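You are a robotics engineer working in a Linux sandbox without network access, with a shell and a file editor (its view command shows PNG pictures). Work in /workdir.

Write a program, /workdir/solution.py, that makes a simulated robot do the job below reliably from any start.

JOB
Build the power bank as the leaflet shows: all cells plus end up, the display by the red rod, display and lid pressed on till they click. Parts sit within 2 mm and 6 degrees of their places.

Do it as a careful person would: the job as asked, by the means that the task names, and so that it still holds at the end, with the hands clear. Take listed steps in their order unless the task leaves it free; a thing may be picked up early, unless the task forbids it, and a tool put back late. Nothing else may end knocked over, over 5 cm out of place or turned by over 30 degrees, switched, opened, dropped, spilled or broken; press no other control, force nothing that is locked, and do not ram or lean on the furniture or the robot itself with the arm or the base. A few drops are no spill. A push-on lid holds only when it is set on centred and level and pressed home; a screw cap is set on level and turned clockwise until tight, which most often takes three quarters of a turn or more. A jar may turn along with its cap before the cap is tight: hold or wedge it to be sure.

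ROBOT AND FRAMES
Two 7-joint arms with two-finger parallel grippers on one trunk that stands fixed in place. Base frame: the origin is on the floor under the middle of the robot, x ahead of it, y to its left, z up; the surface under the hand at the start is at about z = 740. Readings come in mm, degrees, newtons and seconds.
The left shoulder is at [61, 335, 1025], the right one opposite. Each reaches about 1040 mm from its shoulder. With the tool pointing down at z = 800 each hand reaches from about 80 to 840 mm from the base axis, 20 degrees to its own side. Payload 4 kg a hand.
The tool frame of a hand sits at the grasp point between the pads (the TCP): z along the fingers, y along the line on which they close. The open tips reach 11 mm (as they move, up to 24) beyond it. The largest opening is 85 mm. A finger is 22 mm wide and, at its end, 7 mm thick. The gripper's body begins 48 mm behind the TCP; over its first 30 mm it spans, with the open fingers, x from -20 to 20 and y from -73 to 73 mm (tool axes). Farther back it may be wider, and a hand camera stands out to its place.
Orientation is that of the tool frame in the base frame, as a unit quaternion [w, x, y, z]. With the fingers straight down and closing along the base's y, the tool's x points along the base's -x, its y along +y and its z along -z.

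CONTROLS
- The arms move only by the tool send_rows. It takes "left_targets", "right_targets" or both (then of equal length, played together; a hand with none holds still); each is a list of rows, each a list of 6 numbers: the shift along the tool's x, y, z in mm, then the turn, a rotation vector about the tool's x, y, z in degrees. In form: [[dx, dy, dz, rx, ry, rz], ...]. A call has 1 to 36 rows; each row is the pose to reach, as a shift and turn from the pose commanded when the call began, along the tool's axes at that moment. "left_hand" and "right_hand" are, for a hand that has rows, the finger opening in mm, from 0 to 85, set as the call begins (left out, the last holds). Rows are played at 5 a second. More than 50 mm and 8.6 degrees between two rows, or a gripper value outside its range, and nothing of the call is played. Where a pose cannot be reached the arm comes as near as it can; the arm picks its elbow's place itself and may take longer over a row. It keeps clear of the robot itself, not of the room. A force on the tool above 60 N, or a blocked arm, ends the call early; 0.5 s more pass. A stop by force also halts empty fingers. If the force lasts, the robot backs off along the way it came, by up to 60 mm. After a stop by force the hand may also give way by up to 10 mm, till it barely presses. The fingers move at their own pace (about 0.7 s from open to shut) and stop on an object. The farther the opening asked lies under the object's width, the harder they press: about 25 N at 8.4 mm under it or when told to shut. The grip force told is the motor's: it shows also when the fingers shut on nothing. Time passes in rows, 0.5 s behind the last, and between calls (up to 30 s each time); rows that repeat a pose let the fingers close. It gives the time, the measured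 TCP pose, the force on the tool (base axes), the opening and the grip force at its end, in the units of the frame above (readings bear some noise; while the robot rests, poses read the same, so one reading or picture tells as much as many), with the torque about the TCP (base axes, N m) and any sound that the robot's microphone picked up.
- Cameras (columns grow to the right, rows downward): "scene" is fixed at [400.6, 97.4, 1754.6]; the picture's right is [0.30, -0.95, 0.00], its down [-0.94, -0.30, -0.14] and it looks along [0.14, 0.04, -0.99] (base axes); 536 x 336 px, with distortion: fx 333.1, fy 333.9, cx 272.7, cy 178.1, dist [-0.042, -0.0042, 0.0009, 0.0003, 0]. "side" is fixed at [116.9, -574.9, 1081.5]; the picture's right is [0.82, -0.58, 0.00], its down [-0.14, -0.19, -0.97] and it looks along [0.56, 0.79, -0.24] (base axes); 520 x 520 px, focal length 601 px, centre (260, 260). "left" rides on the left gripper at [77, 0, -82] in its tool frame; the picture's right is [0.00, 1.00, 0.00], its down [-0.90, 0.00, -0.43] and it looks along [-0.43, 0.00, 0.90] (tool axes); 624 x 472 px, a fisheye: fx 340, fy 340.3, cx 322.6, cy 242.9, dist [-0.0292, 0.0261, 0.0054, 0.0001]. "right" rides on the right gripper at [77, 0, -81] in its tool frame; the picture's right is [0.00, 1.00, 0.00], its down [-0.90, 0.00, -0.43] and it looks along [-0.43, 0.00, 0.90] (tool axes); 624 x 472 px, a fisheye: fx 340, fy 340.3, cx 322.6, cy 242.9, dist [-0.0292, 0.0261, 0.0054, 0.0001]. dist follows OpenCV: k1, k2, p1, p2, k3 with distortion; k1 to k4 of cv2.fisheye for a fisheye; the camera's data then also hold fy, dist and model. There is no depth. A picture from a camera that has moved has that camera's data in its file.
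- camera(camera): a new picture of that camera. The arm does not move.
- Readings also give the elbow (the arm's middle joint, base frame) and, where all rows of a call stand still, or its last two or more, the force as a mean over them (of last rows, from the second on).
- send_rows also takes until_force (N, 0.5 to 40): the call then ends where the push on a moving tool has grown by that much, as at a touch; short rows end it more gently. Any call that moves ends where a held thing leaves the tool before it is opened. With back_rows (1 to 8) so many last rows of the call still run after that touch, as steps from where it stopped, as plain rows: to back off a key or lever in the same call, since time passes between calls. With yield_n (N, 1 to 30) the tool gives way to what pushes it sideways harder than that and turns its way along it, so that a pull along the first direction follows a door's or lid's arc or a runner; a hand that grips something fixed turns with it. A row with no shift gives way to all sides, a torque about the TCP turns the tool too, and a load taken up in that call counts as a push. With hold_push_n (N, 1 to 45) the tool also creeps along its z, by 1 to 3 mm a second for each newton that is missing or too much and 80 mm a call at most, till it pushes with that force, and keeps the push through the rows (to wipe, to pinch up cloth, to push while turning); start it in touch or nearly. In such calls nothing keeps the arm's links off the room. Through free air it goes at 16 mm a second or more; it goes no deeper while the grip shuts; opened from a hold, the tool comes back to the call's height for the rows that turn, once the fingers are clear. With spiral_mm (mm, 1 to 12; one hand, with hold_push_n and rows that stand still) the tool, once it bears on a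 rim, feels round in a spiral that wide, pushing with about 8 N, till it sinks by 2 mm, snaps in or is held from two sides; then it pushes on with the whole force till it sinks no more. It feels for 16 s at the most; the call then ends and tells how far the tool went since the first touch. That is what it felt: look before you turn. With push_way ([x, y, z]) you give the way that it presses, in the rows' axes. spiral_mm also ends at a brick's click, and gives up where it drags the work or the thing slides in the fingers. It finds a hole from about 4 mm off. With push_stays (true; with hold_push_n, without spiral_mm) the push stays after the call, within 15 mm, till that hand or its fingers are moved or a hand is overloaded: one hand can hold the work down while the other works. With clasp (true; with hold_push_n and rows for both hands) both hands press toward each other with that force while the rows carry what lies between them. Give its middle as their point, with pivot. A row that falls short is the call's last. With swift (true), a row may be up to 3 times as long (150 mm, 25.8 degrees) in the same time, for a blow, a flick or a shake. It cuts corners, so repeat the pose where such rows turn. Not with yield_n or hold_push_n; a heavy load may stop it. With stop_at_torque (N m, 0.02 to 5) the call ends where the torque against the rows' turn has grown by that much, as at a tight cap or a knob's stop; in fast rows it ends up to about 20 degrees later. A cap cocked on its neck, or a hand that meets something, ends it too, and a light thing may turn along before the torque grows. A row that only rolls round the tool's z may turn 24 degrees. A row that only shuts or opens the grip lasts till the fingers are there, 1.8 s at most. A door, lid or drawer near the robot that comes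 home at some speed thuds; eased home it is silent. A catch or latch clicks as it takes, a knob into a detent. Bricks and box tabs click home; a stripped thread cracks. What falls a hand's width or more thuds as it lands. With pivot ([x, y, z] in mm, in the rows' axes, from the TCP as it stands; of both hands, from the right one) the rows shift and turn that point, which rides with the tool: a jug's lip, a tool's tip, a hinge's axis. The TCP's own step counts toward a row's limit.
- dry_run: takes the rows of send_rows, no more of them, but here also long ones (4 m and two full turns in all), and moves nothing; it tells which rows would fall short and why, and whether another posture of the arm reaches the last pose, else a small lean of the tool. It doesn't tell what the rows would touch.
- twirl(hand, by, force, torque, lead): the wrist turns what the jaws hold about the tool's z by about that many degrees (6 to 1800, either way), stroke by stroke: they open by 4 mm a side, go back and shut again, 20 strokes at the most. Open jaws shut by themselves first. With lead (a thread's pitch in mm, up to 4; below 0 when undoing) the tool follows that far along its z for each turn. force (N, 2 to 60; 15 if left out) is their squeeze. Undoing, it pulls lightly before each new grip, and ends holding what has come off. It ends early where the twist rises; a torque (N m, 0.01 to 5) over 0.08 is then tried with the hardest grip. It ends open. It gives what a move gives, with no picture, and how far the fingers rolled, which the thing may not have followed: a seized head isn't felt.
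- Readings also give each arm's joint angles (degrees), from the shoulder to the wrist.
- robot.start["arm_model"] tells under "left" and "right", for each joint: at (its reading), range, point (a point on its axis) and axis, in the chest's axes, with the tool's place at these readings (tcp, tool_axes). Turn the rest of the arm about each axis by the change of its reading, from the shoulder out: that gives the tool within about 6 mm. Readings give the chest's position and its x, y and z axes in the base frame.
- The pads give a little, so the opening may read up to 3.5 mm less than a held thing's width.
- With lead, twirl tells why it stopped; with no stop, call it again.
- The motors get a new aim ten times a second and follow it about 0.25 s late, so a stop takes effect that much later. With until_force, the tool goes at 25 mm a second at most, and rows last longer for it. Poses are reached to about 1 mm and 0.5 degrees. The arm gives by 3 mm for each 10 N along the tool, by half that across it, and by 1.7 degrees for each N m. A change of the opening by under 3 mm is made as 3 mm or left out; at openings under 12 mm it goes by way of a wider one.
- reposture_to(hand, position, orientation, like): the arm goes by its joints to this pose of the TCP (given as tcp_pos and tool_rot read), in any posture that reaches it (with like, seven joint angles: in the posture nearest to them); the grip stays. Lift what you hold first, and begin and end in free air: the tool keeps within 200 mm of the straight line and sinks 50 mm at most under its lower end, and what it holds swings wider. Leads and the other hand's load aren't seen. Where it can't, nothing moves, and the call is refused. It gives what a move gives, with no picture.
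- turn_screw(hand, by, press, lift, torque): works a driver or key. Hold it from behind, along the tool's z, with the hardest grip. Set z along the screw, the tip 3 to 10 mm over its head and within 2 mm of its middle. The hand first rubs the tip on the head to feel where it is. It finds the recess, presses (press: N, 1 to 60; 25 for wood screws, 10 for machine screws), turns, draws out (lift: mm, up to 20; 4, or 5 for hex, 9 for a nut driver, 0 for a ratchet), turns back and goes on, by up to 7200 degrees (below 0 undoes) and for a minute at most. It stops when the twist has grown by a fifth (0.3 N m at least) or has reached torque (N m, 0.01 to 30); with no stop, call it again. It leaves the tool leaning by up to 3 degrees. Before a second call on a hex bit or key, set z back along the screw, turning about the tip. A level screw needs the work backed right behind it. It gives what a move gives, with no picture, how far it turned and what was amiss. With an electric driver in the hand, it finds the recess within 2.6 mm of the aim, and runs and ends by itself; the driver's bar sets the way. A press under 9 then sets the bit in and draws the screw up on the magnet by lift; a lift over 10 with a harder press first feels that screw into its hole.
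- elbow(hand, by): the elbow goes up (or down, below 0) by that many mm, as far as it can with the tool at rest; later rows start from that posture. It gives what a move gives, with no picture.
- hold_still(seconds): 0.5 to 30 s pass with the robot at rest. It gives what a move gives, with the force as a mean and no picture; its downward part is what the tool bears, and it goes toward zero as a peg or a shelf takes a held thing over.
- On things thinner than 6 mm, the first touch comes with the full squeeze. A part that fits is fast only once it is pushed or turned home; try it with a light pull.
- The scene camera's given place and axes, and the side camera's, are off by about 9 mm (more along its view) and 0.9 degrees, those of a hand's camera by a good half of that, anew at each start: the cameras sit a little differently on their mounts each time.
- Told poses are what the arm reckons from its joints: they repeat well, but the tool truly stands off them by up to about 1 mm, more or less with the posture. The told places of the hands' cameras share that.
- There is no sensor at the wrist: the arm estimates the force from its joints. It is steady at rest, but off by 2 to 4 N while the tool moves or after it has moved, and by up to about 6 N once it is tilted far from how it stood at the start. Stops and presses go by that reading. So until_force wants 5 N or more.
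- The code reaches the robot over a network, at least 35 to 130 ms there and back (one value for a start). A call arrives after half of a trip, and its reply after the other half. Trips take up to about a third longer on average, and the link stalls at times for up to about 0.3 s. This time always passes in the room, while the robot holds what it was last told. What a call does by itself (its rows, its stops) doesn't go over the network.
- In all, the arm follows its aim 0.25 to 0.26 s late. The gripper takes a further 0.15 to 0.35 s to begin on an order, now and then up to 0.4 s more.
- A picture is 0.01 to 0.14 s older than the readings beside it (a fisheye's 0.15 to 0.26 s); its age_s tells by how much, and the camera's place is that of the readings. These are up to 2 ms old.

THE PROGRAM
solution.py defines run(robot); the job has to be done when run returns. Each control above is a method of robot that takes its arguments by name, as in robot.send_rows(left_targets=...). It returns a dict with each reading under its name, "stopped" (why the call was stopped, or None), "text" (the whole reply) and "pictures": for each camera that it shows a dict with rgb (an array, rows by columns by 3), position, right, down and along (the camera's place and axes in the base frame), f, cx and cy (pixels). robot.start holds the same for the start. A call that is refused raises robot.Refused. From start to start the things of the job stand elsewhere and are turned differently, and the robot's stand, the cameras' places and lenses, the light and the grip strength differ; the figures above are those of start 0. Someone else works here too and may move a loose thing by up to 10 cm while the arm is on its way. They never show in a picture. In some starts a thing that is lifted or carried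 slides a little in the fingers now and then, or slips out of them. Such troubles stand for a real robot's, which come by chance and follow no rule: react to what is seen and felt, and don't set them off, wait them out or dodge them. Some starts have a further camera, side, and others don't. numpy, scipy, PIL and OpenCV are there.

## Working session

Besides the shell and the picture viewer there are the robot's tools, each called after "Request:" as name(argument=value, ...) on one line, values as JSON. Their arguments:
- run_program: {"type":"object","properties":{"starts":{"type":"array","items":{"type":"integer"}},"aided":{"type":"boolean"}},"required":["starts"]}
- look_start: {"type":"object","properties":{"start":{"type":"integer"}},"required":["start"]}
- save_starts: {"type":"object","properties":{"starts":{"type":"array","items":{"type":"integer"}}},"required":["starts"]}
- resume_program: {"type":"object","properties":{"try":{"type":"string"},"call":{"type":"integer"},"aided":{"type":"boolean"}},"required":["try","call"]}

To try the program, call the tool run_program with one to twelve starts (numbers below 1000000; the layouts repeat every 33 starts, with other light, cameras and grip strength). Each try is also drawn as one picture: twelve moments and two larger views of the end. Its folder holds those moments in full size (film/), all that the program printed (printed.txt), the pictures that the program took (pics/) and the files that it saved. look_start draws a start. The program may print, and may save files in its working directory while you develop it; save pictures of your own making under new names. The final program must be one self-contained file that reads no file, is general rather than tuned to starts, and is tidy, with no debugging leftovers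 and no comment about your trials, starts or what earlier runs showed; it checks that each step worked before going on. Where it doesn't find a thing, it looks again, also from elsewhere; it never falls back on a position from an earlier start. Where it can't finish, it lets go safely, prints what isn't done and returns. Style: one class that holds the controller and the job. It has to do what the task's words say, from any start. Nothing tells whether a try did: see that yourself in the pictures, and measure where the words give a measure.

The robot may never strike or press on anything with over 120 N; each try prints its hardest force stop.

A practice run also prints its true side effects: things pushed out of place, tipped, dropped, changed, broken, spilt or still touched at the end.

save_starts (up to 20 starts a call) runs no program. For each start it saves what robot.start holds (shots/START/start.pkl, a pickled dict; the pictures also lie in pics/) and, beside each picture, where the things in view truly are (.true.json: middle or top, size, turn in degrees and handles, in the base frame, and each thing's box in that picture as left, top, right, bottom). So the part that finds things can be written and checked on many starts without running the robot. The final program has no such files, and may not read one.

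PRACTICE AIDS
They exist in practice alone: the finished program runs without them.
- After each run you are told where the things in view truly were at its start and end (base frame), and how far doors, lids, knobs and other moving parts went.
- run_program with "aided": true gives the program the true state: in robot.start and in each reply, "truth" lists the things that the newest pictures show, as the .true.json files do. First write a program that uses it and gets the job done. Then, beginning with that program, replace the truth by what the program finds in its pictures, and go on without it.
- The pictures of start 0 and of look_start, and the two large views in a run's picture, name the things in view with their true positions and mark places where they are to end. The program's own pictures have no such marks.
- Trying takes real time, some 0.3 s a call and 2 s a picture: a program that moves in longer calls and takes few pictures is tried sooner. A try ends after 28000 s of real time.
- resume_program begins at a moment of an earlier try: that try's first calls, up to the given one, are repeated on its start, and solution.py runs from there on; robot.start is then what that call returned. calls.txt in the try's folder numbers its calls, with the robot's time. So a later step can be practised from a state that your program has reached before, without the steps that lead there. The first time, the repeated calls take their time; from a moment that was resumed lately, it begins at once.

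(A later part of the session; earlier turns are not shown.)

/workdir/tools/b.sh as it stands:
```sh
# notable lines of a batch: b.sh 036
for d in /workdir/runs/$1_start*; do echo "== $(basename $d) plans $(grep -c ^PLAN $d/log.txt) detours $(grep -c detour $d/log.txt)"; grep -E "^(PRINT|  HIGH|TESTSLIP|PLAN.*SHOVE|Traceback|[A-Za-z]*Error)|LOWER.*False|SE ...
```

Request:
run_program(starts=[521,522,523,524,525,526,527,528,529,530,531,532])

```text
start 521: the program ran to its end; ended at 870 s after 494 calls; force stops 0; side effects: none; picture: runs/058_start521/film.png
truly, at the start (base frame, mm): green spring board middle [730.0, -35.0, 755.0], turned -90.0 degrees; tall grey cell holder middle [690.0, 395.0, 755.0], turned -90.0 degrees; purple cell middle [498.0, -44.0, 772.0], turned 12.0 degrees; purple cell middle [551.0, -55.0, 778.0], turned -150.0 degrees; purple cell middle [560.0, -90.0, 778.0], turned -90.0 degrees; purple cell middle [615.0, 20.0, 778.0], turned -90.0 degrees; purple cell middle [615.0, -35.0, 778.0], turned -90.0 degrees; purple cell middle [615.0, -90.0, 778.0], turned -90.0 degrees; white cell holder middle [630.0, 395.0, 752.0], turned -90.0 degrees; blue control board middle [724.0, -166.0, 751.0], turned 175.0 degrees; orange button middle [662.0, 152.0, 751.0], turned -45.0 degrees; aluminium sleeve middle [783.0, 486.0, 790.0], turned -85.0 degrees; charge display middle [792.0, -77.0, 750.0], turned -21.0 degrees; black port lid middle [532.0, 441.0, 750.0], turned 83.0 degrees; black end cap middle [620.0, 180.0, 795.0], turned -90.0 degrees; green job board middle [675.0, 180.0, 759.0], turned -90.0 degrees
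truly, at the end (base frame, mm): green spring board middle [621.0, 179.0, 763.0], turned -90.0 degrees; tall grey cell holder middle [621.0, 180.0, 771.0], turned -90.0 degrees; purple cell middle [621.0, 149.0, 798.0], turned 162.0 degrees; purple cell middle [621.0, 211.0, 798.0], turned -147.0 degrees; purple cell middle [621.0, 170.0, 798.0], turned 60.0 degrees; purple cell middle [621.0, 232.0, 798.0], turned 60.0 degrees; purple cell middle [621.0, 128.0, 798.0], turned 60.0 degrees; purple cell middle [621.0, 191.0, 798.0], turned 60.0 degrees; white cell holder middle [621.0, 180.0, 827.0], turned -90.0 degrees; blue control board middle [621.0, 180.0, 839.0], turned -90.0 degrees; orange button middle [620.0, 168.0, 844.0], turned 45.0 degrees; aluminium sleeve middle [620.0, 180.0, 801.0], turned 90.0 degrees; charge display middle [621.0, 138.0, 842.0], turned -90.0 degrees; black port lid middle [620.0, 180.0, 843.0], turned -90.0 degrees; white usb lead middle [537.0, 653.0, 742.0]; black end cap middle [620.0, 180.0, 795.0], turned -90.0 degrees

start 522: the program ran to its end; ended at 949 s after 516 calls; force stops 0; side effects: none; picture: runs/058_start522/film.png
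truly, at the start (base frame, mm): green spring board middle [680.0, -35.0, 755.0], turned -90.0 degrees; tall grey cell holder middle [682.0, 399.0, 755.0], turned 50.0 degrees; purple cell middle [544.0, 80.0, 778.0], turned 11.0 degrees; purple cell middle [510.0, -35.0, 778.0], turned -90.0 degrees; purple cell middle [527.0, -135.0, 778.0], turned 70.0 degrees; purple cell middle [565.0, 20.0, 778.0], turned -90.0 degrees; purple cell middle [565.0, -35.0, 778.0], turned -90.0 degrees; purple cell middle [559.0, -68.0, 778.0], turned 72.0 degrees; white cell holder middle [580.0, 395.0, 752.0], turned -90.0 degrees; blue control board middle [708.0, 120.0, 753.0], turned 72.0 degrees; orange button middle [704.0, 176.0, 751.0], turned 51.0 degrees; aluminium sleeve middle [708.0, 277.0, 790.0], turned -2.0 degrees; charge display middle [733.0, -65.0, 750.0], turned -90.0 degrees; black port lid middle [491.0, 447.0, 750.0], turned -79.0 degrees; black end cap middle [570.0, 180.0, 795.0], turned -90.0 degrees; green job board middle [625.0, 180.0, 759.0], turned -90.0 degrees
truly, at the end (base frame, mm): green spring board middle [570.0, 180.0, 763.0], turned 90.0 degrees; tall grey cell holder middle [570.0, 181.0, 771.0], turned -90.0 degrees; purple cell middle [570.0, 232.0, 798.0], turned 85.0 degrees; purple cell middle [570.0, 129.0, 798.0], turned 59.0 degrees; purple cell middle [570.0, 191.0, 798.0], turned -141.0 degrees; purple cell middle [570.0, 212.0, 798.0], turned 60.0 degrees; purple cell middle [570.0, 170.0, 798.0], turned 174.0 degrees; purple cell middle [570.0, 149.0, 798.0], turned -138.0 degrees; white cell holder middle [570.0, 181.0, 827.0], turned -90.0 degrees; blue control board middle [570.0, 181.0, 839.0], turned -90.0 degrees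; orange button middle [570.0, 168.0, 844.0], turned -160.0 degrees; aluminium sleeve middle [570.0, 181.0, 801.0], turned 90.0 degrees; charge display middle [570.0, 139.0, 842.0], turned -90.0 degrees; black port lid middle [570.0, 181.0, 843.0], turned -90.0 degrees; white usb lead middle [487.0, 653.0, 742.0]; black end cap middle [570.0, 180.0, 795.0], turned -90.0 degrees

start 523: the program ran to its end; ended at 1099 s after 597 calls; force stops 0; side effects: none; picture: runs/058_start523/film.png
truly, at the start (base frame, mm): green spring board middle [730.0, -35.0, 755.0], turned -90.0 degrees; tall grey cell holder middle [746.0, 312.0, 755.0], turned 31.0 degrees; purple cell middle [520.0, -2.0, 778.0], turned -173.0 degrees; purple cell middle [560.0, -35.0, 778.0], turned -90.0 degrees; purple cell middle [560.0, -90.0, 778.0], turned -90.0 degrees; purple cell middle [615.0, 20.0, 778.0], turned -90.0 degrees; purple cell middle [615.0, -35.0, 778.0], turned -90.0 degrees; purple cell middle [615.0, -90.0, 778.0], turned -90.0 degrees; white cell holder middle [630.0, 395.0, 752.0], turned -90.0 degrees; blue control board middle [684.0, -150.0, 753.0], turned 169.0 degrees; orange button middle [782.0, -143.0, 751.0], turned 134.0 degrees; aluminium sleeve middle [685.0, 497.0, 790.0], turned 1.0 degrees; charge display middle [790.0, -105.0, 750.0], turned 11.0 degrees; black port lid middle [529.0, 425.0, 750.0], turned 108.0 degrees; black end cap middle [620.0, 180.0, 795.0], turned -90.0 degrees; green job board middle [675.0, 180.0, 759.0], turned -90.0 degrees
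truly, at the end (base frame, mm): green spring board middle [620.0, 180.0, 763.0], turned -90.0 degrees; tall grey cell holder middle [620.0, 180.0, 771.0], turned 90.0 degrees; purple cell middle [621.0, 149.0, 798.0], turned -23.0 degrees; purple cell middle [620.0, 232.0, 798.0], turned 60.0 degrees; purple cell middle [620.0, 190.0, 798.0], turned -15.0 degrees; purple cell middle [621.0, 211.0, 798.0], turned 60.0 degrees; purple cell middle [620.0, 128.0, 798.0], turned 60.0 degrees; purple cell middle [620.0, 170.0, 798.0], turned 58.0 degrees; white cell holder middle [620.0, 180.0, 827.0], turned 90.0 degrees; blue control board middle [620.0, 180.0, 839.0], turned -90.0 degrees; orange button middle [621.0, 168.0, 844.0], turned 142.0 degrees; aluminium sleeve middle [621.0, 180.0, 801.0], turned 90.0 degrees; charge display middle [620.0, 138.0, 842.0], turned -90.0 degrees; black port lid middle [620.0, 180.0, 845.0], turned -90.0 degrees; white usb lead middle [537.0, 653.0, 742.0]; black end cap middle [620.0, 180.0, 795.0], turned -90.0 degrees

start 524: the program ran to its end; ended at 957 s after 505 calls; force stops 0; side effects: none; picture: runs/058_start524/film.png
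truly, at the start (base frame, mm): green spring board middle [730.0, -35.0, 755.0], turned -90.0 degrees; tall grey cell holder middle [702.0, 309.0, 755.0], turned 88.0 degrees; purple cell middle [472.0, 112.0, 749.0], turned 84.0 degrees; purple cell middle [533.0, -18.0, 778.0], turned -121.0 degrees; purple cell middle [476.0, -91.0, 772.0], turned -117.0 degrees; purple cell middle [615.0, 20.0, 778.0], turned -90.0 degrees; purple cell middle [601.0, -58.0, 778.0], turned -5.0 degrees; purple cell middle [615.0, -90.0, 778.0], turned -90.0 degrees; white cell holder middle [630.0, 395.0, 752.0], turned -90.0 degrees; blue control board middle [674.0, 95.0, 753.0], turned -79.0 degrees; orange button middle [765.0, 116.0, 751.0], turned 45.0 degrees; aluminium sleeve middle [791.0, 460.0, 790.0], turned 29.0 degrees; charge display middle [738.0, -133.0, 750.0], turned 85.0 degrees; black port lid middle [534.0, 443.0, 750.0], turned -50.0 degrees; black end cap middle [620.0, 180.0, 795.0], turned -90.0 degrees; green job board middle [675.0, 180.0, 759.0], turned -90.0 degrees
truly, at the end (base frame, mm): green spring board middle [620.0, 180.0, 763.0], turned -90.0 degrees; tall grey cell holder middle [620.0, 180.0, 771.0], turned -90.0 degrees; purple cell middle [620.0, 127.0, 798.0], turned 124.0 degrees; purple cell middle [621.0, 190.0, 798.0], turned 29.0 degrees; purple cell middle [620.0, 148.0, 798.0], turned 33.0 degrees; purple cell middle [620.0, 210.0, 798.0], turned 60.0 degrees; purple cell middle [620.0, 169.0, 798.0], turned 145.0 degrees; purple cell middle [621.0, 231.0, 798.0], turned -105.0 degrees; white cell holder middle [620.0, 180.0, 827.0], turned -90.0 degrees; blue control board middle [620.0, 180.0, 839.0], turned -90.0 degrees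; orange button middle [620.0, 168.0, 844.0], turned -144.0 degrees; aluminium sleeve middle [620.0, 180.0, 801.0], turned 90.0 degrees; charge display middle [620.0, 138.0, 842.0], turned -90.0 degrees; black port lid middle [620.0, 180.0, 843.0], turned -90.0 degrees; white usb lead middle [537.0, 653.0, 742.0]; black end cap middle [620.0, 180.0, 795.0], turned -90.0 degrees

start 525: the program ran to its end; ended at 2217 s after 1095 calls; force stops 0; side effects: none; picture: runs/058_start525/film.png
truly, at the start (base frame, mm): green spring board middle [680.0, -85.0, 755.0], turned -90.0 degrees; tall grey cell holder middle [754.0, 360.0, 755.0], turned -91.0 degrees; purple cell middle [483.0, -52.0, 778.0], turned -78.0 degrees; purple cell middle [510.0, -85.0, 778.0], turned -90.0 degrees; purple cell middle [528.0, -167.0, 778.0], turned 96.0 degrees; purple cell middle [565.0, -30.0, 778.0], turned -90.0 degrees; purple cell middle [565.0, -85.0, 778.0], turned -90.0 degrees; purple cell middle [565.0, -140.0, 778.0], turned -90.0 degrees; white cell holder middle [580.0, 345.0, 752.0], turned -90.0 degrees; blue control board middle [760.0, -162.0, 753.0], turned 92.0 degrees; orange button middle [650.0, 112.0, 751.0], turned 42.0 degrees; aluminium sleeve middle [662.0, 412.0, 790.0], turned 124.0 degrees; charge display middle [733.0, -115.0, 750.0], turned -90.0 degrees; black port lid middle [497.0, 413.0, 750.0], turned -54.0 degrees; black end cap middle [570.0, 130.0, 795.0], turned -90.0 degrees; green job board middle [625.0, 130.0, 759.0], turned -90.0 degrees
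truly, at the end (base frame, mm): green spring board middle [570.0, 130.0, 763.0], turned -90.0 degrees; tall grey cell holder middle [570.0, 130.0, 772.0], turned -90.0 degrees; purple cell middle [570.0, 161.0, 798.0], turned 72.0 degrees; purple cell middle [570.0, 182.0, 798.0], turned 60.0 degrees; purple cell middle [569.0, 78.0, 798.0], turned -120.0 degrees; purple cell middle [570.0, 140.0, 798.0], turned 56.0 degrees; purple cell middle [569.0, 98.0, 798.0], turned 57.0 degrees; purple cell middle [569.0, 120.0, 798.0], turned 60.0 degrees; white cell holder middle [580.0, 345.0, 752.0], turned -90.0 degrees; blue control board middle [760.0, -162.0, 753.0], turned 92.0 degrees; orange button middle [650.0, 112.0, 751.0], turned 42.0 degrees; aluminium sleeve middle [662.0, 412.0, 790.0], turned 124.0 degrees; charge display middle [733.0, -115.0, 750.0], turned -90.0 degrees; black port lid middle [497.0, 413.0, 750.0], turned -54.0 degrees; white usb lead middle [487.0, 603.0, 742.0]; blue usb lead middle [563.0, 628.0, 742.0]

start 526: the program ran to its end; ended at 1116 s after 622 calls; force stops 0; side effects: none; picture: runs/058_start526/film.png
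truly, at the start (base frame, mm): green spring board middle [730.0, -35.0, 755.0], turned -90.0 degrees; tall grey cell holder middle [690.0, 395.0, 755.0], turned -90.0 degrees; purple cell middle [525.0, 32.0, 778.0], turned 103.0 degrees; purple cell middle [560.0, -35.0, 778.0], turned -90.0 degrees; purple cell middle [560.0, -90.0, 778.0], turned -90.0 degrees; purple cell middle [615.0, 20.0, 778.0], turned -90.0 degrees; purple cell middle [615.0, -35.0, 778.0], turned -90.0 degrees; purple cell middle [615.0, -90.0, 778.0], turned -90.0 degrees; white cell holder middle [630.0, 395.0, 752.0], turned -90.0 degrees; blue control board middle [671.0, 109.0, 753.0], turned 82.0 degrees; orange button middle [737.0, 239.0, 751.0], turned 108.0 degrees; aluminium sleeve middle [779.0, 452.0, 790.0], turned 106.0 degrees; charge display middle [783.0, -65.0, 750.0], turned -90.0 degrees; black port lid middle [533.0, 433.0, 750.0], turned 152.0 degrees; black end cap middle [620.0, 180.0, 795.0], turned -90.0 degrees; green job board middle [675.0, 180.0, 759.0], turned -90.0 degrees
truly, at the end (base frame, mm): green spring board middle [621.0, 180.0, 763.0], turned -90.0 degrees; tall grey cell holder middle [621.0, 180.0, 771.0], turned -90.0 degrees; purple cell middle [621.0, 211.0, 798.0], turned -107.0 degrees; purple cell middle [621.0, 232.0, 798.0], turned 60.0 degrees; purple cell middle [621.0, 170.0, 798.0], turned -15.0 degrees; purple cell middle [620.0, 191.0, 798.0], turned 58.0 degrees; purple cell middle [621.0, 149.0, 798.0], turned 60.0 degrees; purple cell middle [621.0, 128.0, 798.0], turned 56.0 degrees; white cell holder middle [621.0, 180.0, 827.0], turned 90.0 degrees; blue control board middle [621.0, 180.0, 839.0], turned -90.0 degrees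; orange button middle [621.0, 167.0, 844.0], turned -12.0 degrees; aluminium sleeve middle [621.0, 180.0, 801.0], turned -90.0 degrees; charge display middle [621.0, 138.0, 842.0], turned -90.0 degrees; black port lid middle [620.0, 179.0, 845.0], turned -90.0 degrees; white usb lead middle [537.0, 653.0, 742.0]; black end cap middle [620.0, 180.0, 795.0], turned -90.0 degrees

start 527: the program ran to its end; ended at 1089 s after 578 calls; force stops 0; side effects: none; picture: runs/058_start527/film.png
truly, at the start (base frame, mm): green spring board middle [680.0, 15.0, 755.0], turned -90.0 degrees; tall grey cell holder middle [737.0, 436.0, 755.0], turned -101.0 degrees; purple cell middle [416.0, 104.0, 749.0], turned 89.0 degrees; purple cell middle [429.0, -48.0, 772.0], turned -107.0 degrees; purple cell middle [510.0, -40.0, 778.0], turned -90.0 degrees; purple cell middle [565.0, 70.0, 778.0], turned -90.0 degrees; purple cell middle [565.0, 15.0, 778.0], turned -90.0 degrees; purple cell middle [565.0, -40.0, 778.0], turned -90.0 degrees; white cell holder middle [641.0, 317.0, 752.0], turned -71.0 degrees; blue control board middle [670.0, 144.0, 753.0], turned -156.0 degrees; orange button middle [718.0, -121.0, 746.0], turned 4.0 degrees; aluminium sleeve middle [679.0, 548.0, 790.0], turned -176.0 degrees; charge display middle [733.0, -15.0, 750.0], turned -90.0 degrees; black port lid middle [465.0, 528.0, 751.0], turned -48.0 degrees; black end cap middle [570.0, 230.0, 795.0], turned -90.0 degrees; green job board middle [625.0, 230.0, 759.0], turned -90.0 degrees
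truly, at the end (base frame, mm): green spring board middle [570.0, 230.0, 763.0], turned -90.0 degrees; tall grey cell holder middle [571.0, 231.0, 771.0], turned 90.0 degrees; purple cell middle [571.0, 179.0, 798.0], turned -79.0 degrees; purple cell middle [571.0, 221.0, 798.0], turned 43.0 degrees; purple cell middle [571.0, 241.0, 798.0], turned 60.0 degrees; purple cell middle [571.0, 283.0, 798.0], turned 60.0 degrees; purple cell middle [571.0, 200.0, 798.0], turned 60.0 degrees; purple cell middle [571.0, 262.0, 798.0], turned -15.0 degrees; white cell holder middle [571.0, 231.0, 827.0], turned 90.0 degrees; blue control board middle [571.0, 231.0, 839.0], turned -90.0 degrees; orange button middle [571.0, 219.0, 844.0], turned 80.0 degrees; aluminium sleeve middle [570.0, 231.0, 801.0], turned -90.0 degrees; charge display middle [571.0, 189.0, 842.0], turned -90.0 degrees; black port lid middle [570.0, 230.0, 843.0], turned -90.0 degrees; black end cap middle [570.0, 230.0, 795.0], turned -90.0 degrees; white usb lead middle [487.0, 703.0, 742.0]

start 528: the program ran to its end; ended at 1062 s after 576 calls; force stops 0; side effects: none; picture: runs/058_start528/film.png
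truly, at the start (base frame, mm): green spring board middle [680.0, -85.0, 755.0], turned -90.0 degrees; tall grey cell holder middle [742.0, 414.0, 755.0], turned 160.0 degrees; purple cell middle [468.0, -30.0, 778.0], turned 18.0 degrees; purple cell middle [510.0, -85.0, 778.0], turned -90.0 degrees; purple cell middle [508.0, -174.0, 778.0], turned -111.0 degrees; purple cell middle [565.0, -30.0, 778.0], turned -90.0 degrees; purple cell middle [565.0, -85.0, 778.0], turned -90.0 degrees; purple cell middle [565.0, -140.0, 778.0], turned -90.0 degrees; white cell holder middle [580.0, 345.0, 752.0], turned -90.0 degrees; blue control board middle [673.0, 40.0, 753.0], turned 159.0 degrees; orange button middle [645.0, 91.0, 751.0], turned 166.0 degrees; aluminium sleeve middle [730.0, 292.0, 790.0], turned -133.0 degrees; charge display middle [760.0, -113.0, 750.0], turned 109.0 degrees; black port lid middle [482.0, 420.0, 750.0], turned -23.0 degrees; black end cap middle [570.0, 130.0, 795.0], turned -90.0 degrees; green job board middle [625.0, 130.0, 759.0], turned -90.0 degrees
truly, at the end (base frame, mm): green spring board middle [571.0, 130.0, 763.0], turned -90.0 degrees; tall grey cell holder middle [571.0, 129.0, 771.0], turned -90.0 degrees; purple cell middle [571.0, 119.0, 798.0], turned 168.0 degrees; purple cell middle [571.0, 77.0, 798.0], turned 60.0 degrees; purple cell middle [571.0, 182.0, 798.0], turned 39.0 degrees; purple cell middle [570.0, 139.0, 798.0], turned 60.0 degrees; purple cell middle [571.0, 98.0, 798.0], turned -15.0 degrees; purple cell middle [571.0, 160.0, 798.0], turned 60.0 degrees; white cell holder middle [571.0, 129.0, 827.0], turned -90.0 degrees; blue control board middle [571.0, 129.0, 839.0], turned -90.0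 degrees; orange button middle [570.0, 117.0, 844.0], turned -120.0 degrees; aluminium sleeve middle [570.0, 130.0, 801.0], turned 90.0 degrees; charge display middle [571.0, 87.0, 842.0], turned -90.0 degrees; black port lid middle [570.0, 130.0, 843.0], turned -90.0 degrees; white usb lead middle [487.0, 603.0, 742.0]; white wide usb plug middle [466.0, 698.0, 744.0], turned 0.0 degrees

start 529: the program ran to its end; ended at 1289 s after 670 calls; force stops 0; side effects: none; picture: runs/058_start529/film.png
truly, at the start (base frame, mm): green spring board middle [680.0, -85.0, 755.0], turned -90.0 degrees; tall grey cell holder middle [654.0, 309.0, 755.0], turned -79.0 degrees; purple cell middle [478.0, -34.0, 778.0], turned 93.0 degrees; purple cell middle [485.0, -79.0, 778.0], turned 47.0 degrees; purple cell middle [532.0, -242.0, 749.0], turned 1.0 degrees; purple cell middle [565.0, -30.0, 778.0], turned -90.0 degrees; purple cell middle [565.0, -85.0, 778.0], turned -90.0 degrees; purple cell middle [565.0, -140.0, 778.0], turned -90.0 degrees; white cell holder middle [580.0, 345.0, 752.0], turned -90.0 degrees; blue control board middle [671.0, 162.0, 753.0], turned 5.0 degrees; orange button middle [703.0, 90.0, 751.0], turned 137.0 degrees; aluminium sleeve middle [710.0, 345.0, 790.0], turned -90.0 degrees; charge display middle [770.0, -139.0, 750.0], turned 42.0 degrees; black port lid middle [476.0, 350.0, 750.0], turned 140.0 degrees; black end cap middle [570.0, 130.0, 795.0], turned -90.0 degrees; green job board middle [625.0, 130.0, 759.0], turned -90.0 degrees
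truly, at the end (base frame, mm): green spring board middle [570.0, 130.0, 763.0], turned -90.0 degrees; tall grey cell holder middle [571.0, 130.0, 771.0], turned 90.0 degrees; purple cell middle [571.0, 119.0, 798.0], turned -117.0 degrees; purple cell middle [571.0, 99.0, 798.0], turned -165.0 degrees; purple cell middle [571.0, 77.0, 798.0], turned -101.0 degrees; purple cell middle [571.0, 161.0, 798.0], turned 60.0 degrees; purple cell middle [570.0, 182.0, 798.0], turned 60.0 degrees; purple cell middle [570.0, 140.0, 798.0], turned 61.0 degrees; white cell holder middle [571.0, 130.0, 827.0], turned -90.0 degrees; blue control board middle [570.0, 130.0, 839.0], turned -90.0 degrees; orange button middle [570.0, 118.0, 844.0], turned 22.0 degrees; aluminium sleeve middle [570.0, 130.0, 801.0], turned -90.0 degrees; charge display middle [571.0, 88.0, 842.0], turned -90.0 degrees; black port lid middle [570.0, 130.0, 843.0], turned -90.0 degrees; white usb lead middle [487.0, 603.0, 742.0]; white wide usb plug middle [466.0, 698.0, 744.0], turned 0.0 degrees

start 530: the program ran to its end; ended at 1450 s after 775 calls; force stops 0; side effects: none; picture: runs/058_start530/film.png
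truly, at the start (base frame, mm): green spring board middle [680.0, -85.0, 755.0], turned -90.0 degrees; tall grey cell holder middle [634.0, 328.0, 755.0], turned 94.0 degrees; purple cell middle [419.0, -6.0, 749.0], turned 88.0 degrees; purple cell middle [510.0, -85.0, 778.0], turned -90.0 degrees; purple cell middle [510.0, -140.0, 778.0], turned -90.0 degrees; purple cell middle [565.0, -30.0, 778.0], turned -90.0 degrees; purple cell middle [565.0, -85.0, 778.0], turned -90.0 degrees; purple cell middle [565.0, -140.0, 778.0], turned -90.0 degrees; white cell holder middle [580.0, 345.0, 752.0], turned -90.0 degrees; blue control board middle [682.0, 152.0, 753.0], turned -134.0 degrees; orange button middle [609.0, -230.0, 745.0], turned -127.0 degrees; aluminium sleeve middle [769.0, 360.0, 790.0], turned -84.0 degrees; charge display middle [733.0, -115.0, 750.0], turned -90.0 degrees; black port lid middle [517.0, 440.0, 750.0], turned -76.0 degrees; black end cap middle [570.0, 130.0, 795.0], turned -90.0 degrees; green job board middle [625.0, 130.0, 759.0], turned -90.0 degrees
truly, at the end (base frame, mm): green spring board middle [571.0, 130.0, 763.0], turned -90.0 degrees; tall grey cell holder middle [570.0, 130.0, 771.0], turned 90.0 degrees; purple cell middle [570.0, 99.0, 798.0], turned -113.0 degrees; purple cell middle [570.0, 79.0, 798.0], turned 87.0 degrees; purple cell middle [571.0, 120.0, 798.0], turned 132.0 degrees; purple cell middle [570.0, 162.0, 798.0], turned 60.0 degrees; purple cell middle [570.0, 141.0, 798.0], turned 60.0 degrees; purple cell middle [570.0, 183.0, 798.0], turned 56.0 degrees; white cell holder middle [571.0, 130.0, 827.0], turned 90.0 degrees; blue control board middle [571.0, 130.0, 839.0], turned -90.0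 degrees; orange button middle [571.0, 118.0, 844.0], turned 23.0 degrees; aluminium sleeve middle [570.0, 130.0, 801.0], turned 90.0 degrees; charge display middle [571.0, 88.0, 842.0], turned -90.0 degrees; black port lid middle [570.0, 130.0, 843.0], turned -90.0 degrees; white usb lead middle [487.0, 603.0, 742.0]; white wide usb plug middle [466.0, 698.0, 744.0], turned 0.0 degrees

start 531: the program ran to its end; ended at 870 s after 493 calls; force stops 0; side effects: none; picture: runs/058_start531/film.png
truly, at the start (base frame, mm): green spring board middle [680.0, -85.0, 755.0], turned -90.0 degrees; tall grey cell holder middle [640.0, 345.0, 755.0], turned -90.0 degrees; purple cell middle [440.0, -71.0, 772.0], turned 81.0 degrees; purple cell middle [510.0, -85.0, 778.0], turned -90.0 degrees; purple cell middle [510.0, -140.0, 778.0], turned -90.0 degrees; purple cell middle [568.0, -1.0, 778.0], turned 71.0 degrees; purple cell middle [565.0, -85.0, 778.0], turned -90.0 degrees; purple cell middle [565.0, -140.0, 778.0], turned -90.0 degrees; white cell holder middle [586.0, 433.0, 752.0], turned 92.0 degrees; blue control board middle [623.0, -85.0, 760.0], turned -90.0 degrees; orange button middle [750.0, -192.0, 751.0], turned 34.0 degrees; aluminium sleeve middle [698.0, 280.0, 790.0], turned 106.0 degrees; charge display middle [733.0, -115.0, 750.0], turned -90.0 degrees; black port lid middle [493.0, 450.0, 750.0], turned 130.0 degrees; black end cap middle [570.0, 130.0, 795.0], turned -90.0 degrees; green job board middle [625.0, 130.0, 759.0], turned -90.0 degrees
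truly, at the end (base frame, mm): green spring board middle [570.0, 130.0, 763.0], turned -90.0 degrees; tall grey cell holder middle [570.0, 131.0, 771.0], turned -90.0 degrees; purple cell middle [571.0, 161.0, 798.0], turned -129.0 degrees; purple cell middle [571.0, 120.0, 798.0], turned 57.0 degrees; purple cell middle [570.0, 99.0, 798.0], turned 57.0 degrees; purple cell middle [570.0, 141.0, 798.0], turned -139.0 degrees; purple cell middle [570.0, 182.0, 798.0], turned 135.0 degrees; purple cell middle [571.0, 78.0, 798.0], turned 60.0 degrees; white cell holder middle [570.0, 131.0, 827.0], turned 90.0 degrees; blue control board middle [571.0, 131.0, 839.0], turned -90.0 degrees; orange button middle [570.0, 119.0, 844.0], turned -176.0 degrees; aluminium sleeve middle [570.0, 130.0, 801.0], turned 90.0 degrees; charge display middle [570.0, 89.0, 842.0], turned -90.0 degrees; black port lid middle [570.0, 130.0, 843.0], turned -90.0 degrees; white usb lead middle [487.0, 603.0, 742.0]; white wide usb plug middle [466.0, 698.0, 744.0], turned 0.0 degrees

start 532: the program ran to its end; ended at 1242 s after 633 calls; force stops 0; side effects: none; picture: runs/058_start532/film.png
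truly, at the start (base frame, mm): green spring board middle [680.0, 15.0, 755.0], turned -90.0 degrees; tall grey cell holder middle [640.0, 445.0, 755.0], turned -90.0 degrees; purple cell middle [430.0, 61.0, 749.0], turned 92.0 degrees; purple cell middle [533.0, 32.0, 778.0], turned -6.0 degrees; purple cell middle [541.0, -93.0, 778.0], turned -104.0 degrees; purple cell middle [565.0, 70.0, 778.0], turned -90.0 degrees; purple cell middle [565.0, 15.0, 778.0], turned -90.0 degrees; purple cell middle [565.0, -40.0, 778.0], turned -90.0 degrees; white cell holder middle [580.0, 445.0, 752.0], turned -90.0 degrees; blue control board middle [701.0, 195.0, 753.0], turned 87.0 degrees; orange button middle [640.0, 210.0, 751.0], turned -103.0 degrees; aluminium sleeve middle [729.0, 430.0, 790.0], turned 116.0 degrees; charge display middle [733.0, -15.0, 750.0], turned -90.0 degrees; black port lid middle [475.0, 510.0, 750.0], turned -21.0 degrees; black end cap middle [570.0, 230.0, 795.0], turned -90.0 degrees; green job board middle [625.0, 230.0, 759.0], turned -90.0 degrees
truly, at the end (base frame, mm): green spring board middle [570.0, 230.0, 763.0], turned -90.0 degrees; tall grey cell holder middle [571.0, 230.0, 771.0], turned -90.0 degrees; purple cell middle [571.0, 178.0, 798.0], turned -34.0 degrees; purple cell middle [571.0, 220.0, 798.0], turned 145.0 degrees; purple cell middle [571.0, 241.0, 798.0], turned 47.0 degrees; purple cell middle [571.0, 261.0, 798.0], turned -11.0 degrees; purple cell middle [570.0, 282.0, 798.0], turned 60.0 degrees; purple cell middle [570.0, 199.0, 798.0], turned 60.0 degrees; white cell holder middle [571.0, 230.0, 827.0], turned -90.0 degrees; blue control board middle [570.0, 230.0, 839.0], turned -90.0 degrees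; orange button middle [604.0, 236.0, 752.0], turned 116.0 degrees; aluminium sleeve middle [729.0, 430.0, 790.0], turned 116.0 degrees; charge display middle [570.0, 188.0, 842.0], turned -89.0 degrees; black port lid middle [475.0, 510.0, 750.0], turned -21.0 degrees; black end cap middle [570.0, 231.0, 795.0], turned -90.0 degrees; white usb lead middle [487.0, 703.0, 742.0]
```

```bash
cd /workdir; bash tools/b.sh 058 170 16; for d in runs/058_start*; do echo $d; cat $d/printed.txt | tail -3; done
```

```text
== 058_start521 plans 16 detours 2
      1   REVIEW display False [257.03 172.23 -10.51  69.31  -0.01   0.  ] sc 0.62 st 0.01
== 058_start522 plans 16 detours 0
      1 PRINT Setback: the cell slipped out of the fingers
      1   SEATED sleeve False
== 058_start523 plans 19 detours 1
      1 SHORT clock: 2.8
      1 PRINT Setback: the right arm fell short
      1 PRINT Setback: the grey holder slipped out of the fingers
      1 PRINT Setback: the control board slipped out of the fingers
      1 PRINT Setback: the display slipped out of the fingers
== 058_start524 plans 17 detours 2
      1   REVIEW control board False [ 85.6   53.41 -10.6   10.84  -0.15  -0.06] sc 0.86 st 0.03
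== 058_start525 plans 15 detours 0
      1 PRINT Setback: the cell slipped out of the fingers
      1   SEATED cell False
      1 PRINT Setback: there is no way to take the cell
      4 PRINT Setback: there is no way to take the white holder
      1 PRINT Not fitted: white holder
      1 PRINT Not fitted: control board
      1 PRINT Not fitted: display
      1 PRINT Not fitted: button
      1 PRINT Not fitted: sleeve
      1 PRINT Not fitted: lid
== 058_start526 plans 21 detours 2
      1 PRINT Setback: the white holder slipped out of the fingers
      1   mv l call 442 t 792 [ 11.78  44.22 123.7  179.83] e [-0.01  0.2  -0.05]   F [-0.9, 0.1, -0.2] o 0.0 thud load None
      1 PRINT Setback: the button slipped out of the fingers
      1   SEATED sleeve False
      1 PRINT Setback: the lid slipped out of the fingers
== 058_start527 plans 19 detours 4
      1   SEATED cell False
      1 PRINT Setback: the cell slipped out of the fingers
      1 PLAN 11 button call 452 ('SHOVE', 'button', 'right', array([ 0.94, 98.  ,  0.  ]), array([351.44, 116.93,  13.76,  89.57, -18.8 , 179.66])) 17s
== 058_start528 plans 17 detours 1
      2 PRINT Setback: the display slipped out of the fingers
      1   SEATED button False
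      1 PRINT Setback: the lid slipped out of the fingers
== 058_start529 plans 23 detours 8
      1 PRINT Setback: the cell slipped out of the fingers
      1 PRINT Setback: the button slipped out of the fingers
== 058_start530 plans 27 detours 8
      2 PRINT Setback: the cell slipped out of the fingers
      1   REVIEW cell False [ 137.56 -118.69   -7.55   87.72   89.94  179.8 ] sc 0.67 st 0.01
      1 PRINT Setback: the cell slipped out of the fingers
      1 PRINT Setback: the white holder slipped out of the fingers
== 058_start531 plans 15 detours 0
      1 PRINT Setback: the control board slipped out of the fingers
== 058_start532 plans 17 detours 2
      1 PRINT Setback: the button slipped out of the fingers
      3 PRINT Setback: there is no way to take the button
      1 PRINT Not fitted: button
      1 PRINT Not fitted: sleeve
      1 PRINT Not fitted: lid
runs/058_start521
runs/058_start522
runs/058_start523
runs/058_start524
runs/058_start525
runs/058_start526
runs/058_start527
runs/058_start528
runs/058_start529
runs/058_start530
runs/058_start531
runs/058_start532
```

```bash
cd /workdir; for s in 523 526; do echo == $s; awk '/^PLAN 13/{p=1} p' runs/058_start$s/log.txt | grep -vE "^(  view)" | sed 's/np.float64//g' | cut -c1-200 | head -60; done
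```

```text
== 523
PLAN 13 lid call 559 ('lid', 'left', (0, 0, 0, 0), 0, 'cost 0.0', 'direct') 0s
    fit lid sc 0.78 n 433 pose [-244.19  -91.21  -10.61 -162.15    0.12   -0.  ] d [-0.66  0.1  -0.11 -0.    0.12 -0.01]
    fit lid sc 0.57 n 433 pose [-244.16  -91.18  -10.7    17.85   -0.13   -0.  ] d [ 0.69 -0.08 -0.2  -0.   -0.13 -0.01]
    fit lid sc 0.77 n 433 pose [-244.15  -91.22  -10.43 -162.15    0.      0.14] d [-0.69  0.12 -0.29  0.    0.2  -0.01]
  REVIEW lid True [-244.19  -91.21  -10.61 -162.15    0.12   -0.  ] sc 0.78 st 0.01
  mv l call 564 t 1042 [-243.69  -91.61   32.73   17.91] e [0.41 0.53 0.05] 9   F [-0.7, -1.7, -0.3] o 43.2  load None
    fit lid sc 0.80 n 431 pose [-244.27  -91.18  -10.69 -162.16   -0.18    0.03] d [ 0.07 -0.05 -0.08  0.03 -0.29 -0.01]
  mv l call 567 t 1044 [-243.99  -91.71   17.43   17.91] e [0.1  0.54 0.28] 9   F [0.1, -0.5, -0.5] o 43.2  load None
  mv l call 568 t 1046 [-244.19  -91.51   17.33   17.91] e [-0.03  0.29  0.38]    F [-0.6, 0.2, -0.9] o 28.9  load None
  mv l call 569 t 1047 [-244.19  -91.51   17.33   17.91] e [-0.03  0.29  0.38]    F [-0.7, 0.2, -1.1] o 28.9  load None
    fit lid sc 0.78 n 388 pose [-243.99  -91.46  -10.87 -162.13   -0.21    0.11] d [-0.18 -0.03 -0.26  0.02 -0.19  0.04]
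    fit lid sc 0.78 n 388 pose [-244.    -91.46  -10.88 -162.13   -0.22    0.11] d [-1.17 -0.03 -0.27  0.02 -0.19  0.04]
    fit lid sc 0.78 n 388 pose [-243.98  -91.45  -10.85 -162.13   -0.21    0.11] d [ 0.81 -0.03 -0.25  0.02 -0.19  0.04]
  HAND lid [-0.18 -0.03 -0.26  0.02 -0.19  0.04] 
    fit lid sc 0.77 n 388 pose [  0.02 -43.25 100.26  -0.18   0.21  -0.15] d [ 0.05 -0.01  0.02  0.03  0.09 -0.  ]
    fit lid sc 0.62 n 388 pose [ -0.08 -43.38  98.21  -0.16   0.36  -0.2 ] d [-0.05 -0.13  0.47 -0.02  0.24  0.02]
    fit lid sc 0.62 n 388 pose [ -0.07 -43.37  98.12  -0.15   0.27  -0.2 ] d [-0.04 -0.13  2.88 -0.02  0.16  0.03]
    fit lid sc 0.62 n 388 pose [ -0.04 -43.36  98.05  -0.13   0.23  -0.19] d [-0.03 -0.13  5.32 -0.01  0.12  0.04]
    fit lid sc 0.42 n 395 pose [ -0.8  -43.02  94.33   0.19   4.22  -0.15] d [-0.78  0.21  4.09  0.02  4.1   0.37]
    fit lid sc 0.27 n 395 pose [ -0.25 -43.09  89.08   0.48   2.36  -0.16] d [-0.23  0.16  1.35  0.    2.24  0.66]
  HAND lid [ 0.05 -0.01  0.02  0.03  0.09 -0.  ] 
    fit jig sc 0.60 n 130 pose [ 0.24 -0.35  0.    0.07 -0.    0.  ] d [ 0.24 -0.35  0.    0.   -0.    0.07]
    fit control board sc 0.81 n 68 pose [ 0.68  0.23 75.82 -0.03  0.04 -0.04] d [ 0.44  0.58  0.12 -0.04  0.04 -0.1 ]
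  mv l call 578 t 1068 [  0.67   0.58 111.73 179.93] e [ 0.23  0.28 -0.94] 6   F [2.0, 0.3, 2.4] o 28.9  load [ 0.38  0.5  83.56 -0.03  0.14 -0.03]
  LOWER lid ((-1.0),) True
  mv l call 579 t 1068 [  0.97   0.38 112.23 179.93] e [-0.3 -0.2  0.7]    F [2.1, 0.8, 1.0] o 28.9  load [ 0.64  0.26 84.06 -0.03  0.22 -0.11]
  mv l call 580 t 1070 [  0.67   0.38 113.43 179.93] e [ 0.07 -0.16 -0.65]    F [1.7, -0.1, 0.4] o 39.2  load None
  mv l call 582 t 1072 [  0.17   0.68 162.73 179.77] e [0.48 0.06 0.17]    F [-0.6, 0.6, -0.2] o 39.2  load None
  mv l call 584 t 1079 [ -6.93   0.57 134.03   0.25] e [ 0.07 -0.57  0.18]    F [0.0, -0.7, -0.1] o 0.0  load None
  mv l call 585 t 1080 [ -7.03   0.37 120.53   0.25] e [-0.03 -0.37 -0.32] 9   F [1.3, -0.7, 0.6] o 0.0  load None
  mv l call 586 t 1083 [ -7.03   0.87 116.73   0.25] e [ -0.03  -0.87 -16.52] 8 STOP  F [0.0, 0.4, 1.4] o 0.0  load None
  mv l call 587 t 1084 [ -6.93   0.47 116.53   0.25] e [ 0.14  0.26 -1.8 ] 15   F [1.3, 0.4, 3.2] o 0.0  load None
  mv l call 588 t 1086 [ -6.93   0.77 116.43   0.25] e [ 0.19 -0.18 -3.7 ] 15   F [0.5, 0.7, 6.3] o 0.0  load None
  mv l call 589 t 1087 [ -6.93   0.97 116.33   0.25] e [ 0.23 -0.51 -5.6 ] 15   F [0.0, 1.0, 9.2] o 0.0  load None
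  mv l call 590 t 1088 [ -6.83   1.37 116.23   0.25] e [ 0.38 -1.05 -7.5 ] 15   F [-1.3, 1.4, 12.1] o 0.0  load None
  mv l call 591 t 1089 [ -6.43   1.07 116.03   0.41] e [ 0.82 -0.89 -9.3 ] 15   F [-0.9, 1.8, 14.5] o 0.0  load None
  mv l call 592 t 1090 [ -6.33   1.37 115.93   0.41] e [  0.97  -1.33 -11.19] 15   F [-2.9, 2.3, 18.1] o 0.0  load None
  mv l call 593 t 1092 [ -6.33   1.57 115.93   0.41] e [  1.01  -1.66 -13.19] 15   F [-3.6, 2.5, 20.9] o 0.0  load None
  mv l call 594 t 1093 [ -6.44   1.87 115.93   0.41] e [  0.96  -2.1  -15.19] 15   F [-4.3, 3.0, 23.5] o 0.0  load None
  mv l call 595 t 1094 [ -6.44   1.77 115.83   0.41] e [  1.    -2.14 -17.09] 15   F [-4.6, 2.4, 26.9] o 0.0  load None
  mv l call 596 t 1095 [ -6.53  -0.83 148.73   0.25] e [0.82 0.48 0.  ]    F [1.6, 1.5, 0.1] o 0.0 snap load None
  FELT lid True
  mv l call 597 t 1099 [-237.27 -289.4   244.63   89.86] e [ 0.7   0.92 -1.  ]    F [-1.4, -0.6, -0.2] o 0.0  load None
== 526
PLAN 13 lid call 549 ('lid', 'left', (0, 0, 0, 0), 0, 'cost 0.0', 'direct') 0s
    fit lid sc 0.76 n 437 pose [-252.16  -87.49  -10.66 -117.59    0.09   -0.01] d [-0.33  0.37 -0.16 -0.01  0.09 -0.01]
    fit lid sc 0.56 n 436 pose [-252.15  -87.44  -10.69   62.4    -0.1     0.  ] d [ 0.38 -0.36 -0.19  0.   -0.1  -0.03]
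    fit lid sc 0.75 n 436 pose [-252.22  -87.57  -11.21 -117.56   -0.02   -0.28] d [-0.23  0.35  0.04  0.01  0.01  0.02]
  REVIEW lid True [-252.16  -87.49  -10.66 -117.59    0.09   -0.01] sc 0.76 st 0.04
  mv l call 554 t 1002 [-252.66  -87.3    32.3    62.14] e [-0.02 -0.54  0.39] 9   F [1.0, -1.4, 1.4] o 43.2  load None
    fit lid sc 0.76 n 436 pose [-252.56  -87.56  -10.63 -117.57    0.04   -0.01] d [ 0.25 -0.32  0.03  0.   -0.05  0.02]
  mv l call 557 t 1005 [-252.46  -86.9    17.2    62.14] e [ 0.42 -0.55  0.47] 9   F [0.7, -0.5, 2.3] o 43.2  load None
  mv l call 558 t 1006 [-252.46  -86.9    17.3    62.14] e [ 0.42 -0.55  0.37]    F [0.6, -0.7, 2.4] o 28.7  load None
  mv l call 559 t 1008 [-252.46  -86.8    17.3    62.14] e [ 0.51 -0.6   0.37]    F [0.7, -0.6, 2.4] o 28.7  load None
    fit lid sc 0.75 n 390 pose [-252.9   -87.25  -10.72 -117.89   -0.     -0.21] d [ 0.08 -0.04 -0.06  0.06  0.01  0.02]
    fit lid sc 0.75 n 390 pose [-252.9   -87.27  -10.74 -117.89   -0.01   -0.21] d [-0.9  -0.05 -0.07  0.06  0.01  0.02]
    fit lid sc 0.75 n 390 pose [-252.89  -87.23  -10.7  -117.89    0.     -0.21] d [ 1.06 -0.04 -0.04  0.06  0.02  0.02]
  HAND lid [ 0.08 -0.04 -0.06  0.06  0.01  0.02] 
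  mv l call 563 t 1014 [-191.49  -76.13   42.2   119.45] e [109.99 -18.21  65.64]  STOP stopped in row 9 (left hand): the held thing left the tool; the commanded pose is now the measured one F [-1.5, 
PRINT Setback: the lid slipped out of the fingers
  mv l call 564 t 1015 [-191.29  -76.23   41.9   119.34] e [-0.19  0.13  0.3 ]    F [-1.4, 1.2, 0.1] o 28.4  load None
  mv r call 580 t 1039 [134.99  72.04 196.67 120.95] e [ 0.05 -2.26 -1.5 ]    F [0.2, 0.2, -0.4] o 85.2  load None
STOCK 7s
    lid True [-207.01  -80.15  -10.99  -76.37    0.02    0.2 ] sc 0.60 st 0.04 m 1.07
PLAN 13 lid call 591 ('lid', 'left', (0, 0, 0, 0), 0, 'cost 0.5', 'direct') 0s
    fit lid sc 0.75 n 437 pose [-207.12  -80.17  -10.56  -76.32    0.12   -0.01] d [-0.01 -0.11 -0.06 -0.01  0.12  0.05]
    fit lid sc 0.57 n 437 pose [-207.14  -80.14  -10.66  103.66   -0.11    0.01] d [ 0.05  0.12 -0.16  0.01 -0.11  0.03]
    fit lid sc 0.74 n 436 pose [-207.08  -80.21  -10.88  -76.34    0.02    0.18] d [ 0.04 -0.09  0.11 -0.02  0.    0.03]
  REVIEW lid True [-207.12  -80.17  -10.56  -76.32    0.12   -0.01] sc 0.75 st 0.04
  mv l call 597 t 1072 [-207.58  -80.07   33.1   103.6 ] e [ 0.26 -0.43 -0.26] 9   F [-1.2, -0.5, 1.5] o 43.2  load None
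    fit lid sc 0.78 n 436 pose [-207.09  -80.17  -10.41  -76.37   -0.05   -0.01] d [ 0.01  0.03  0.14 -0.01 -0.17 -0.04]
  mv l call 600 t 1074 [-207.48  -79.87   17.8   103.6 ] e [ 0.43 -0.29 -0.03] 9   F [-1.0, -0.3, 0.6] o 43.2  load None
  mv l call 601 t 1076 [-207.68  -80.18   18.4   103.6 ] e [ 0.19 -0.55 -0.63]    F [-1.6, -0.6, 1.0] o 28.7  load None
  mv l call 602 t 1077 [-207.68  -80.18   18.4   103.6 ] e [ 0.19 -0.55 -0.63]    F [-1.8, -0.5, 1.0] o 28.7  load None
    fit lid sc 0.73 n 389 pose [-207.66  -80.45  -10.61  -76.42    0.04   -0.02] d [ 0.3  -0.07 -0.05 -0.08 -0.38  0.08]
    fit lid sc 0.72 n 389 pose [-207.66  -80.47  -10.62  -76.42    0.04   -0.02] d [-0.69 -0.07 -0.06 -0.08 -0.37  0.08]
    fit lid sc 0.73 n 389 pose [-207.66  -80.44  -10.6   -76.42    0.04   -0.02] d [ 1.28 -0.07 -0.03 -0.08 -0.38  0.08]
  HAND lid [ 0.3  -0.07 -0.05 -0.08 -0.38  0.08] 
    fit lid sc 0.77 n 389 pose [ -0.53 -43.61 100.1   -0.03  -0.16   0.23] d [ 0.12 -0.03 -0.39 -0.07 -0.29  0.  ]
    fit lid sc 0.63 n 391 pose [ -0.7  -43.55  98.67  -0.     0.67   0.34] d [-0.05  0.04  0.68  0.04  0.53  0.03]
    fit lid sc 0.63 n 390 pose [ -0.68 -43.56  98.48  -0.02   0.52   0.35] d [-0.03  0.04  2.99  0.05  0.39  0.01]
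    fit lid sc 0.63 n 390 pose [ -0.65 -43.57  98.3   -0.04   0.37   0.35] d [-0.01  0.05  5.31  0.04  0.23 -0.01]
    fit lid sc 0.42 n 393 pose [ -1.32 -44.    94.55  -0.48   4.19   0.27] d [-0.68 -0.39  4.06 -0.02  4.06 -0.47]
    fit lid sc 0.29 n 402 pose [ -0.67 -43.94  89.31  -0.91   2.46   0.28] d [-0.02 -0.34  1.32 -0.01  2.33 -0.89]
  HAND lid [ 0.12 -0.03 -0.39 -0.07 -0.29  0.  ] 
    fit jig sc 0.98 n 52 pose [-0.15 -0.21 -0.04  0.06 -0.   -0.  ] d [-0.15 -0.21 -0.04 -0.   -0.    0.06]
    fit control board sc 0.51 n 68 pose [ 0.38 -0.02 75.8   0.03  0.04 -0.01] d [ 0.54  0.19  0.14 -0.01  0.05 -0.03]
  mv l call 611 t 1095 [  0.4    0.09 112.6  179.99] e [-0.27  0.09 -0.61] 6   F [-0.4, -0.7, 0.5] o 28.7  load [ 0.64  0.03 83.2   0.07  0.06 -0.07]
  LOWER lid ((-1.0),) True
  mv l call 612 t 1096 [  0.4    0.19 113.5  179.99] e [-0.   0.1  0.3]    F [-0.7, -0.4, -0.4] o 28.7  load [ 0.56  0.05 84.1   0.08  0.22 -0.23]
  mv l call 613 t 1097 [  0.4    0.19 113.5  179.99] e [-0.   0.1  0.3]    F [-0.8, -0.6, -0.2] o 38.4  load None
  mv l call 615 t 1099 [  0.6    0.09 164.2  180.  ] e [-0.2   0.   -0.32]    F [-1.2, -0.5, 0.5] o 38.4  load None
  mv l call 617 t 1106 [ -7.2   -0.23 134.5    0.24] e [-0.2   0.23 -0.28]    F [-0.2, -0.1, 1.6] o 0.0  load None
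  mv l call 618 t 1108 [ -7.2    0.37 119.9    0.24] e [-0.2  -0.37  0.32] 9   F [-0.4, -0.3, 2.2] o 0.0  load None
  mv l call 619 t 1110 [ -6.7    0.57 116.7    0.16] e [  0.3   -0.57 -16.48] 8 STOP  F [0.2, 0.0, 2.1] o 0.0 snap load None
  mv l call 620 t 1111 [ -6.7    0.57 116.6    0.24] e [ 0.04 -0.14 -1.9 ] 15   F [-0.8, 0.0, 4.2] o 0.0  load None
  FELT lid True
```

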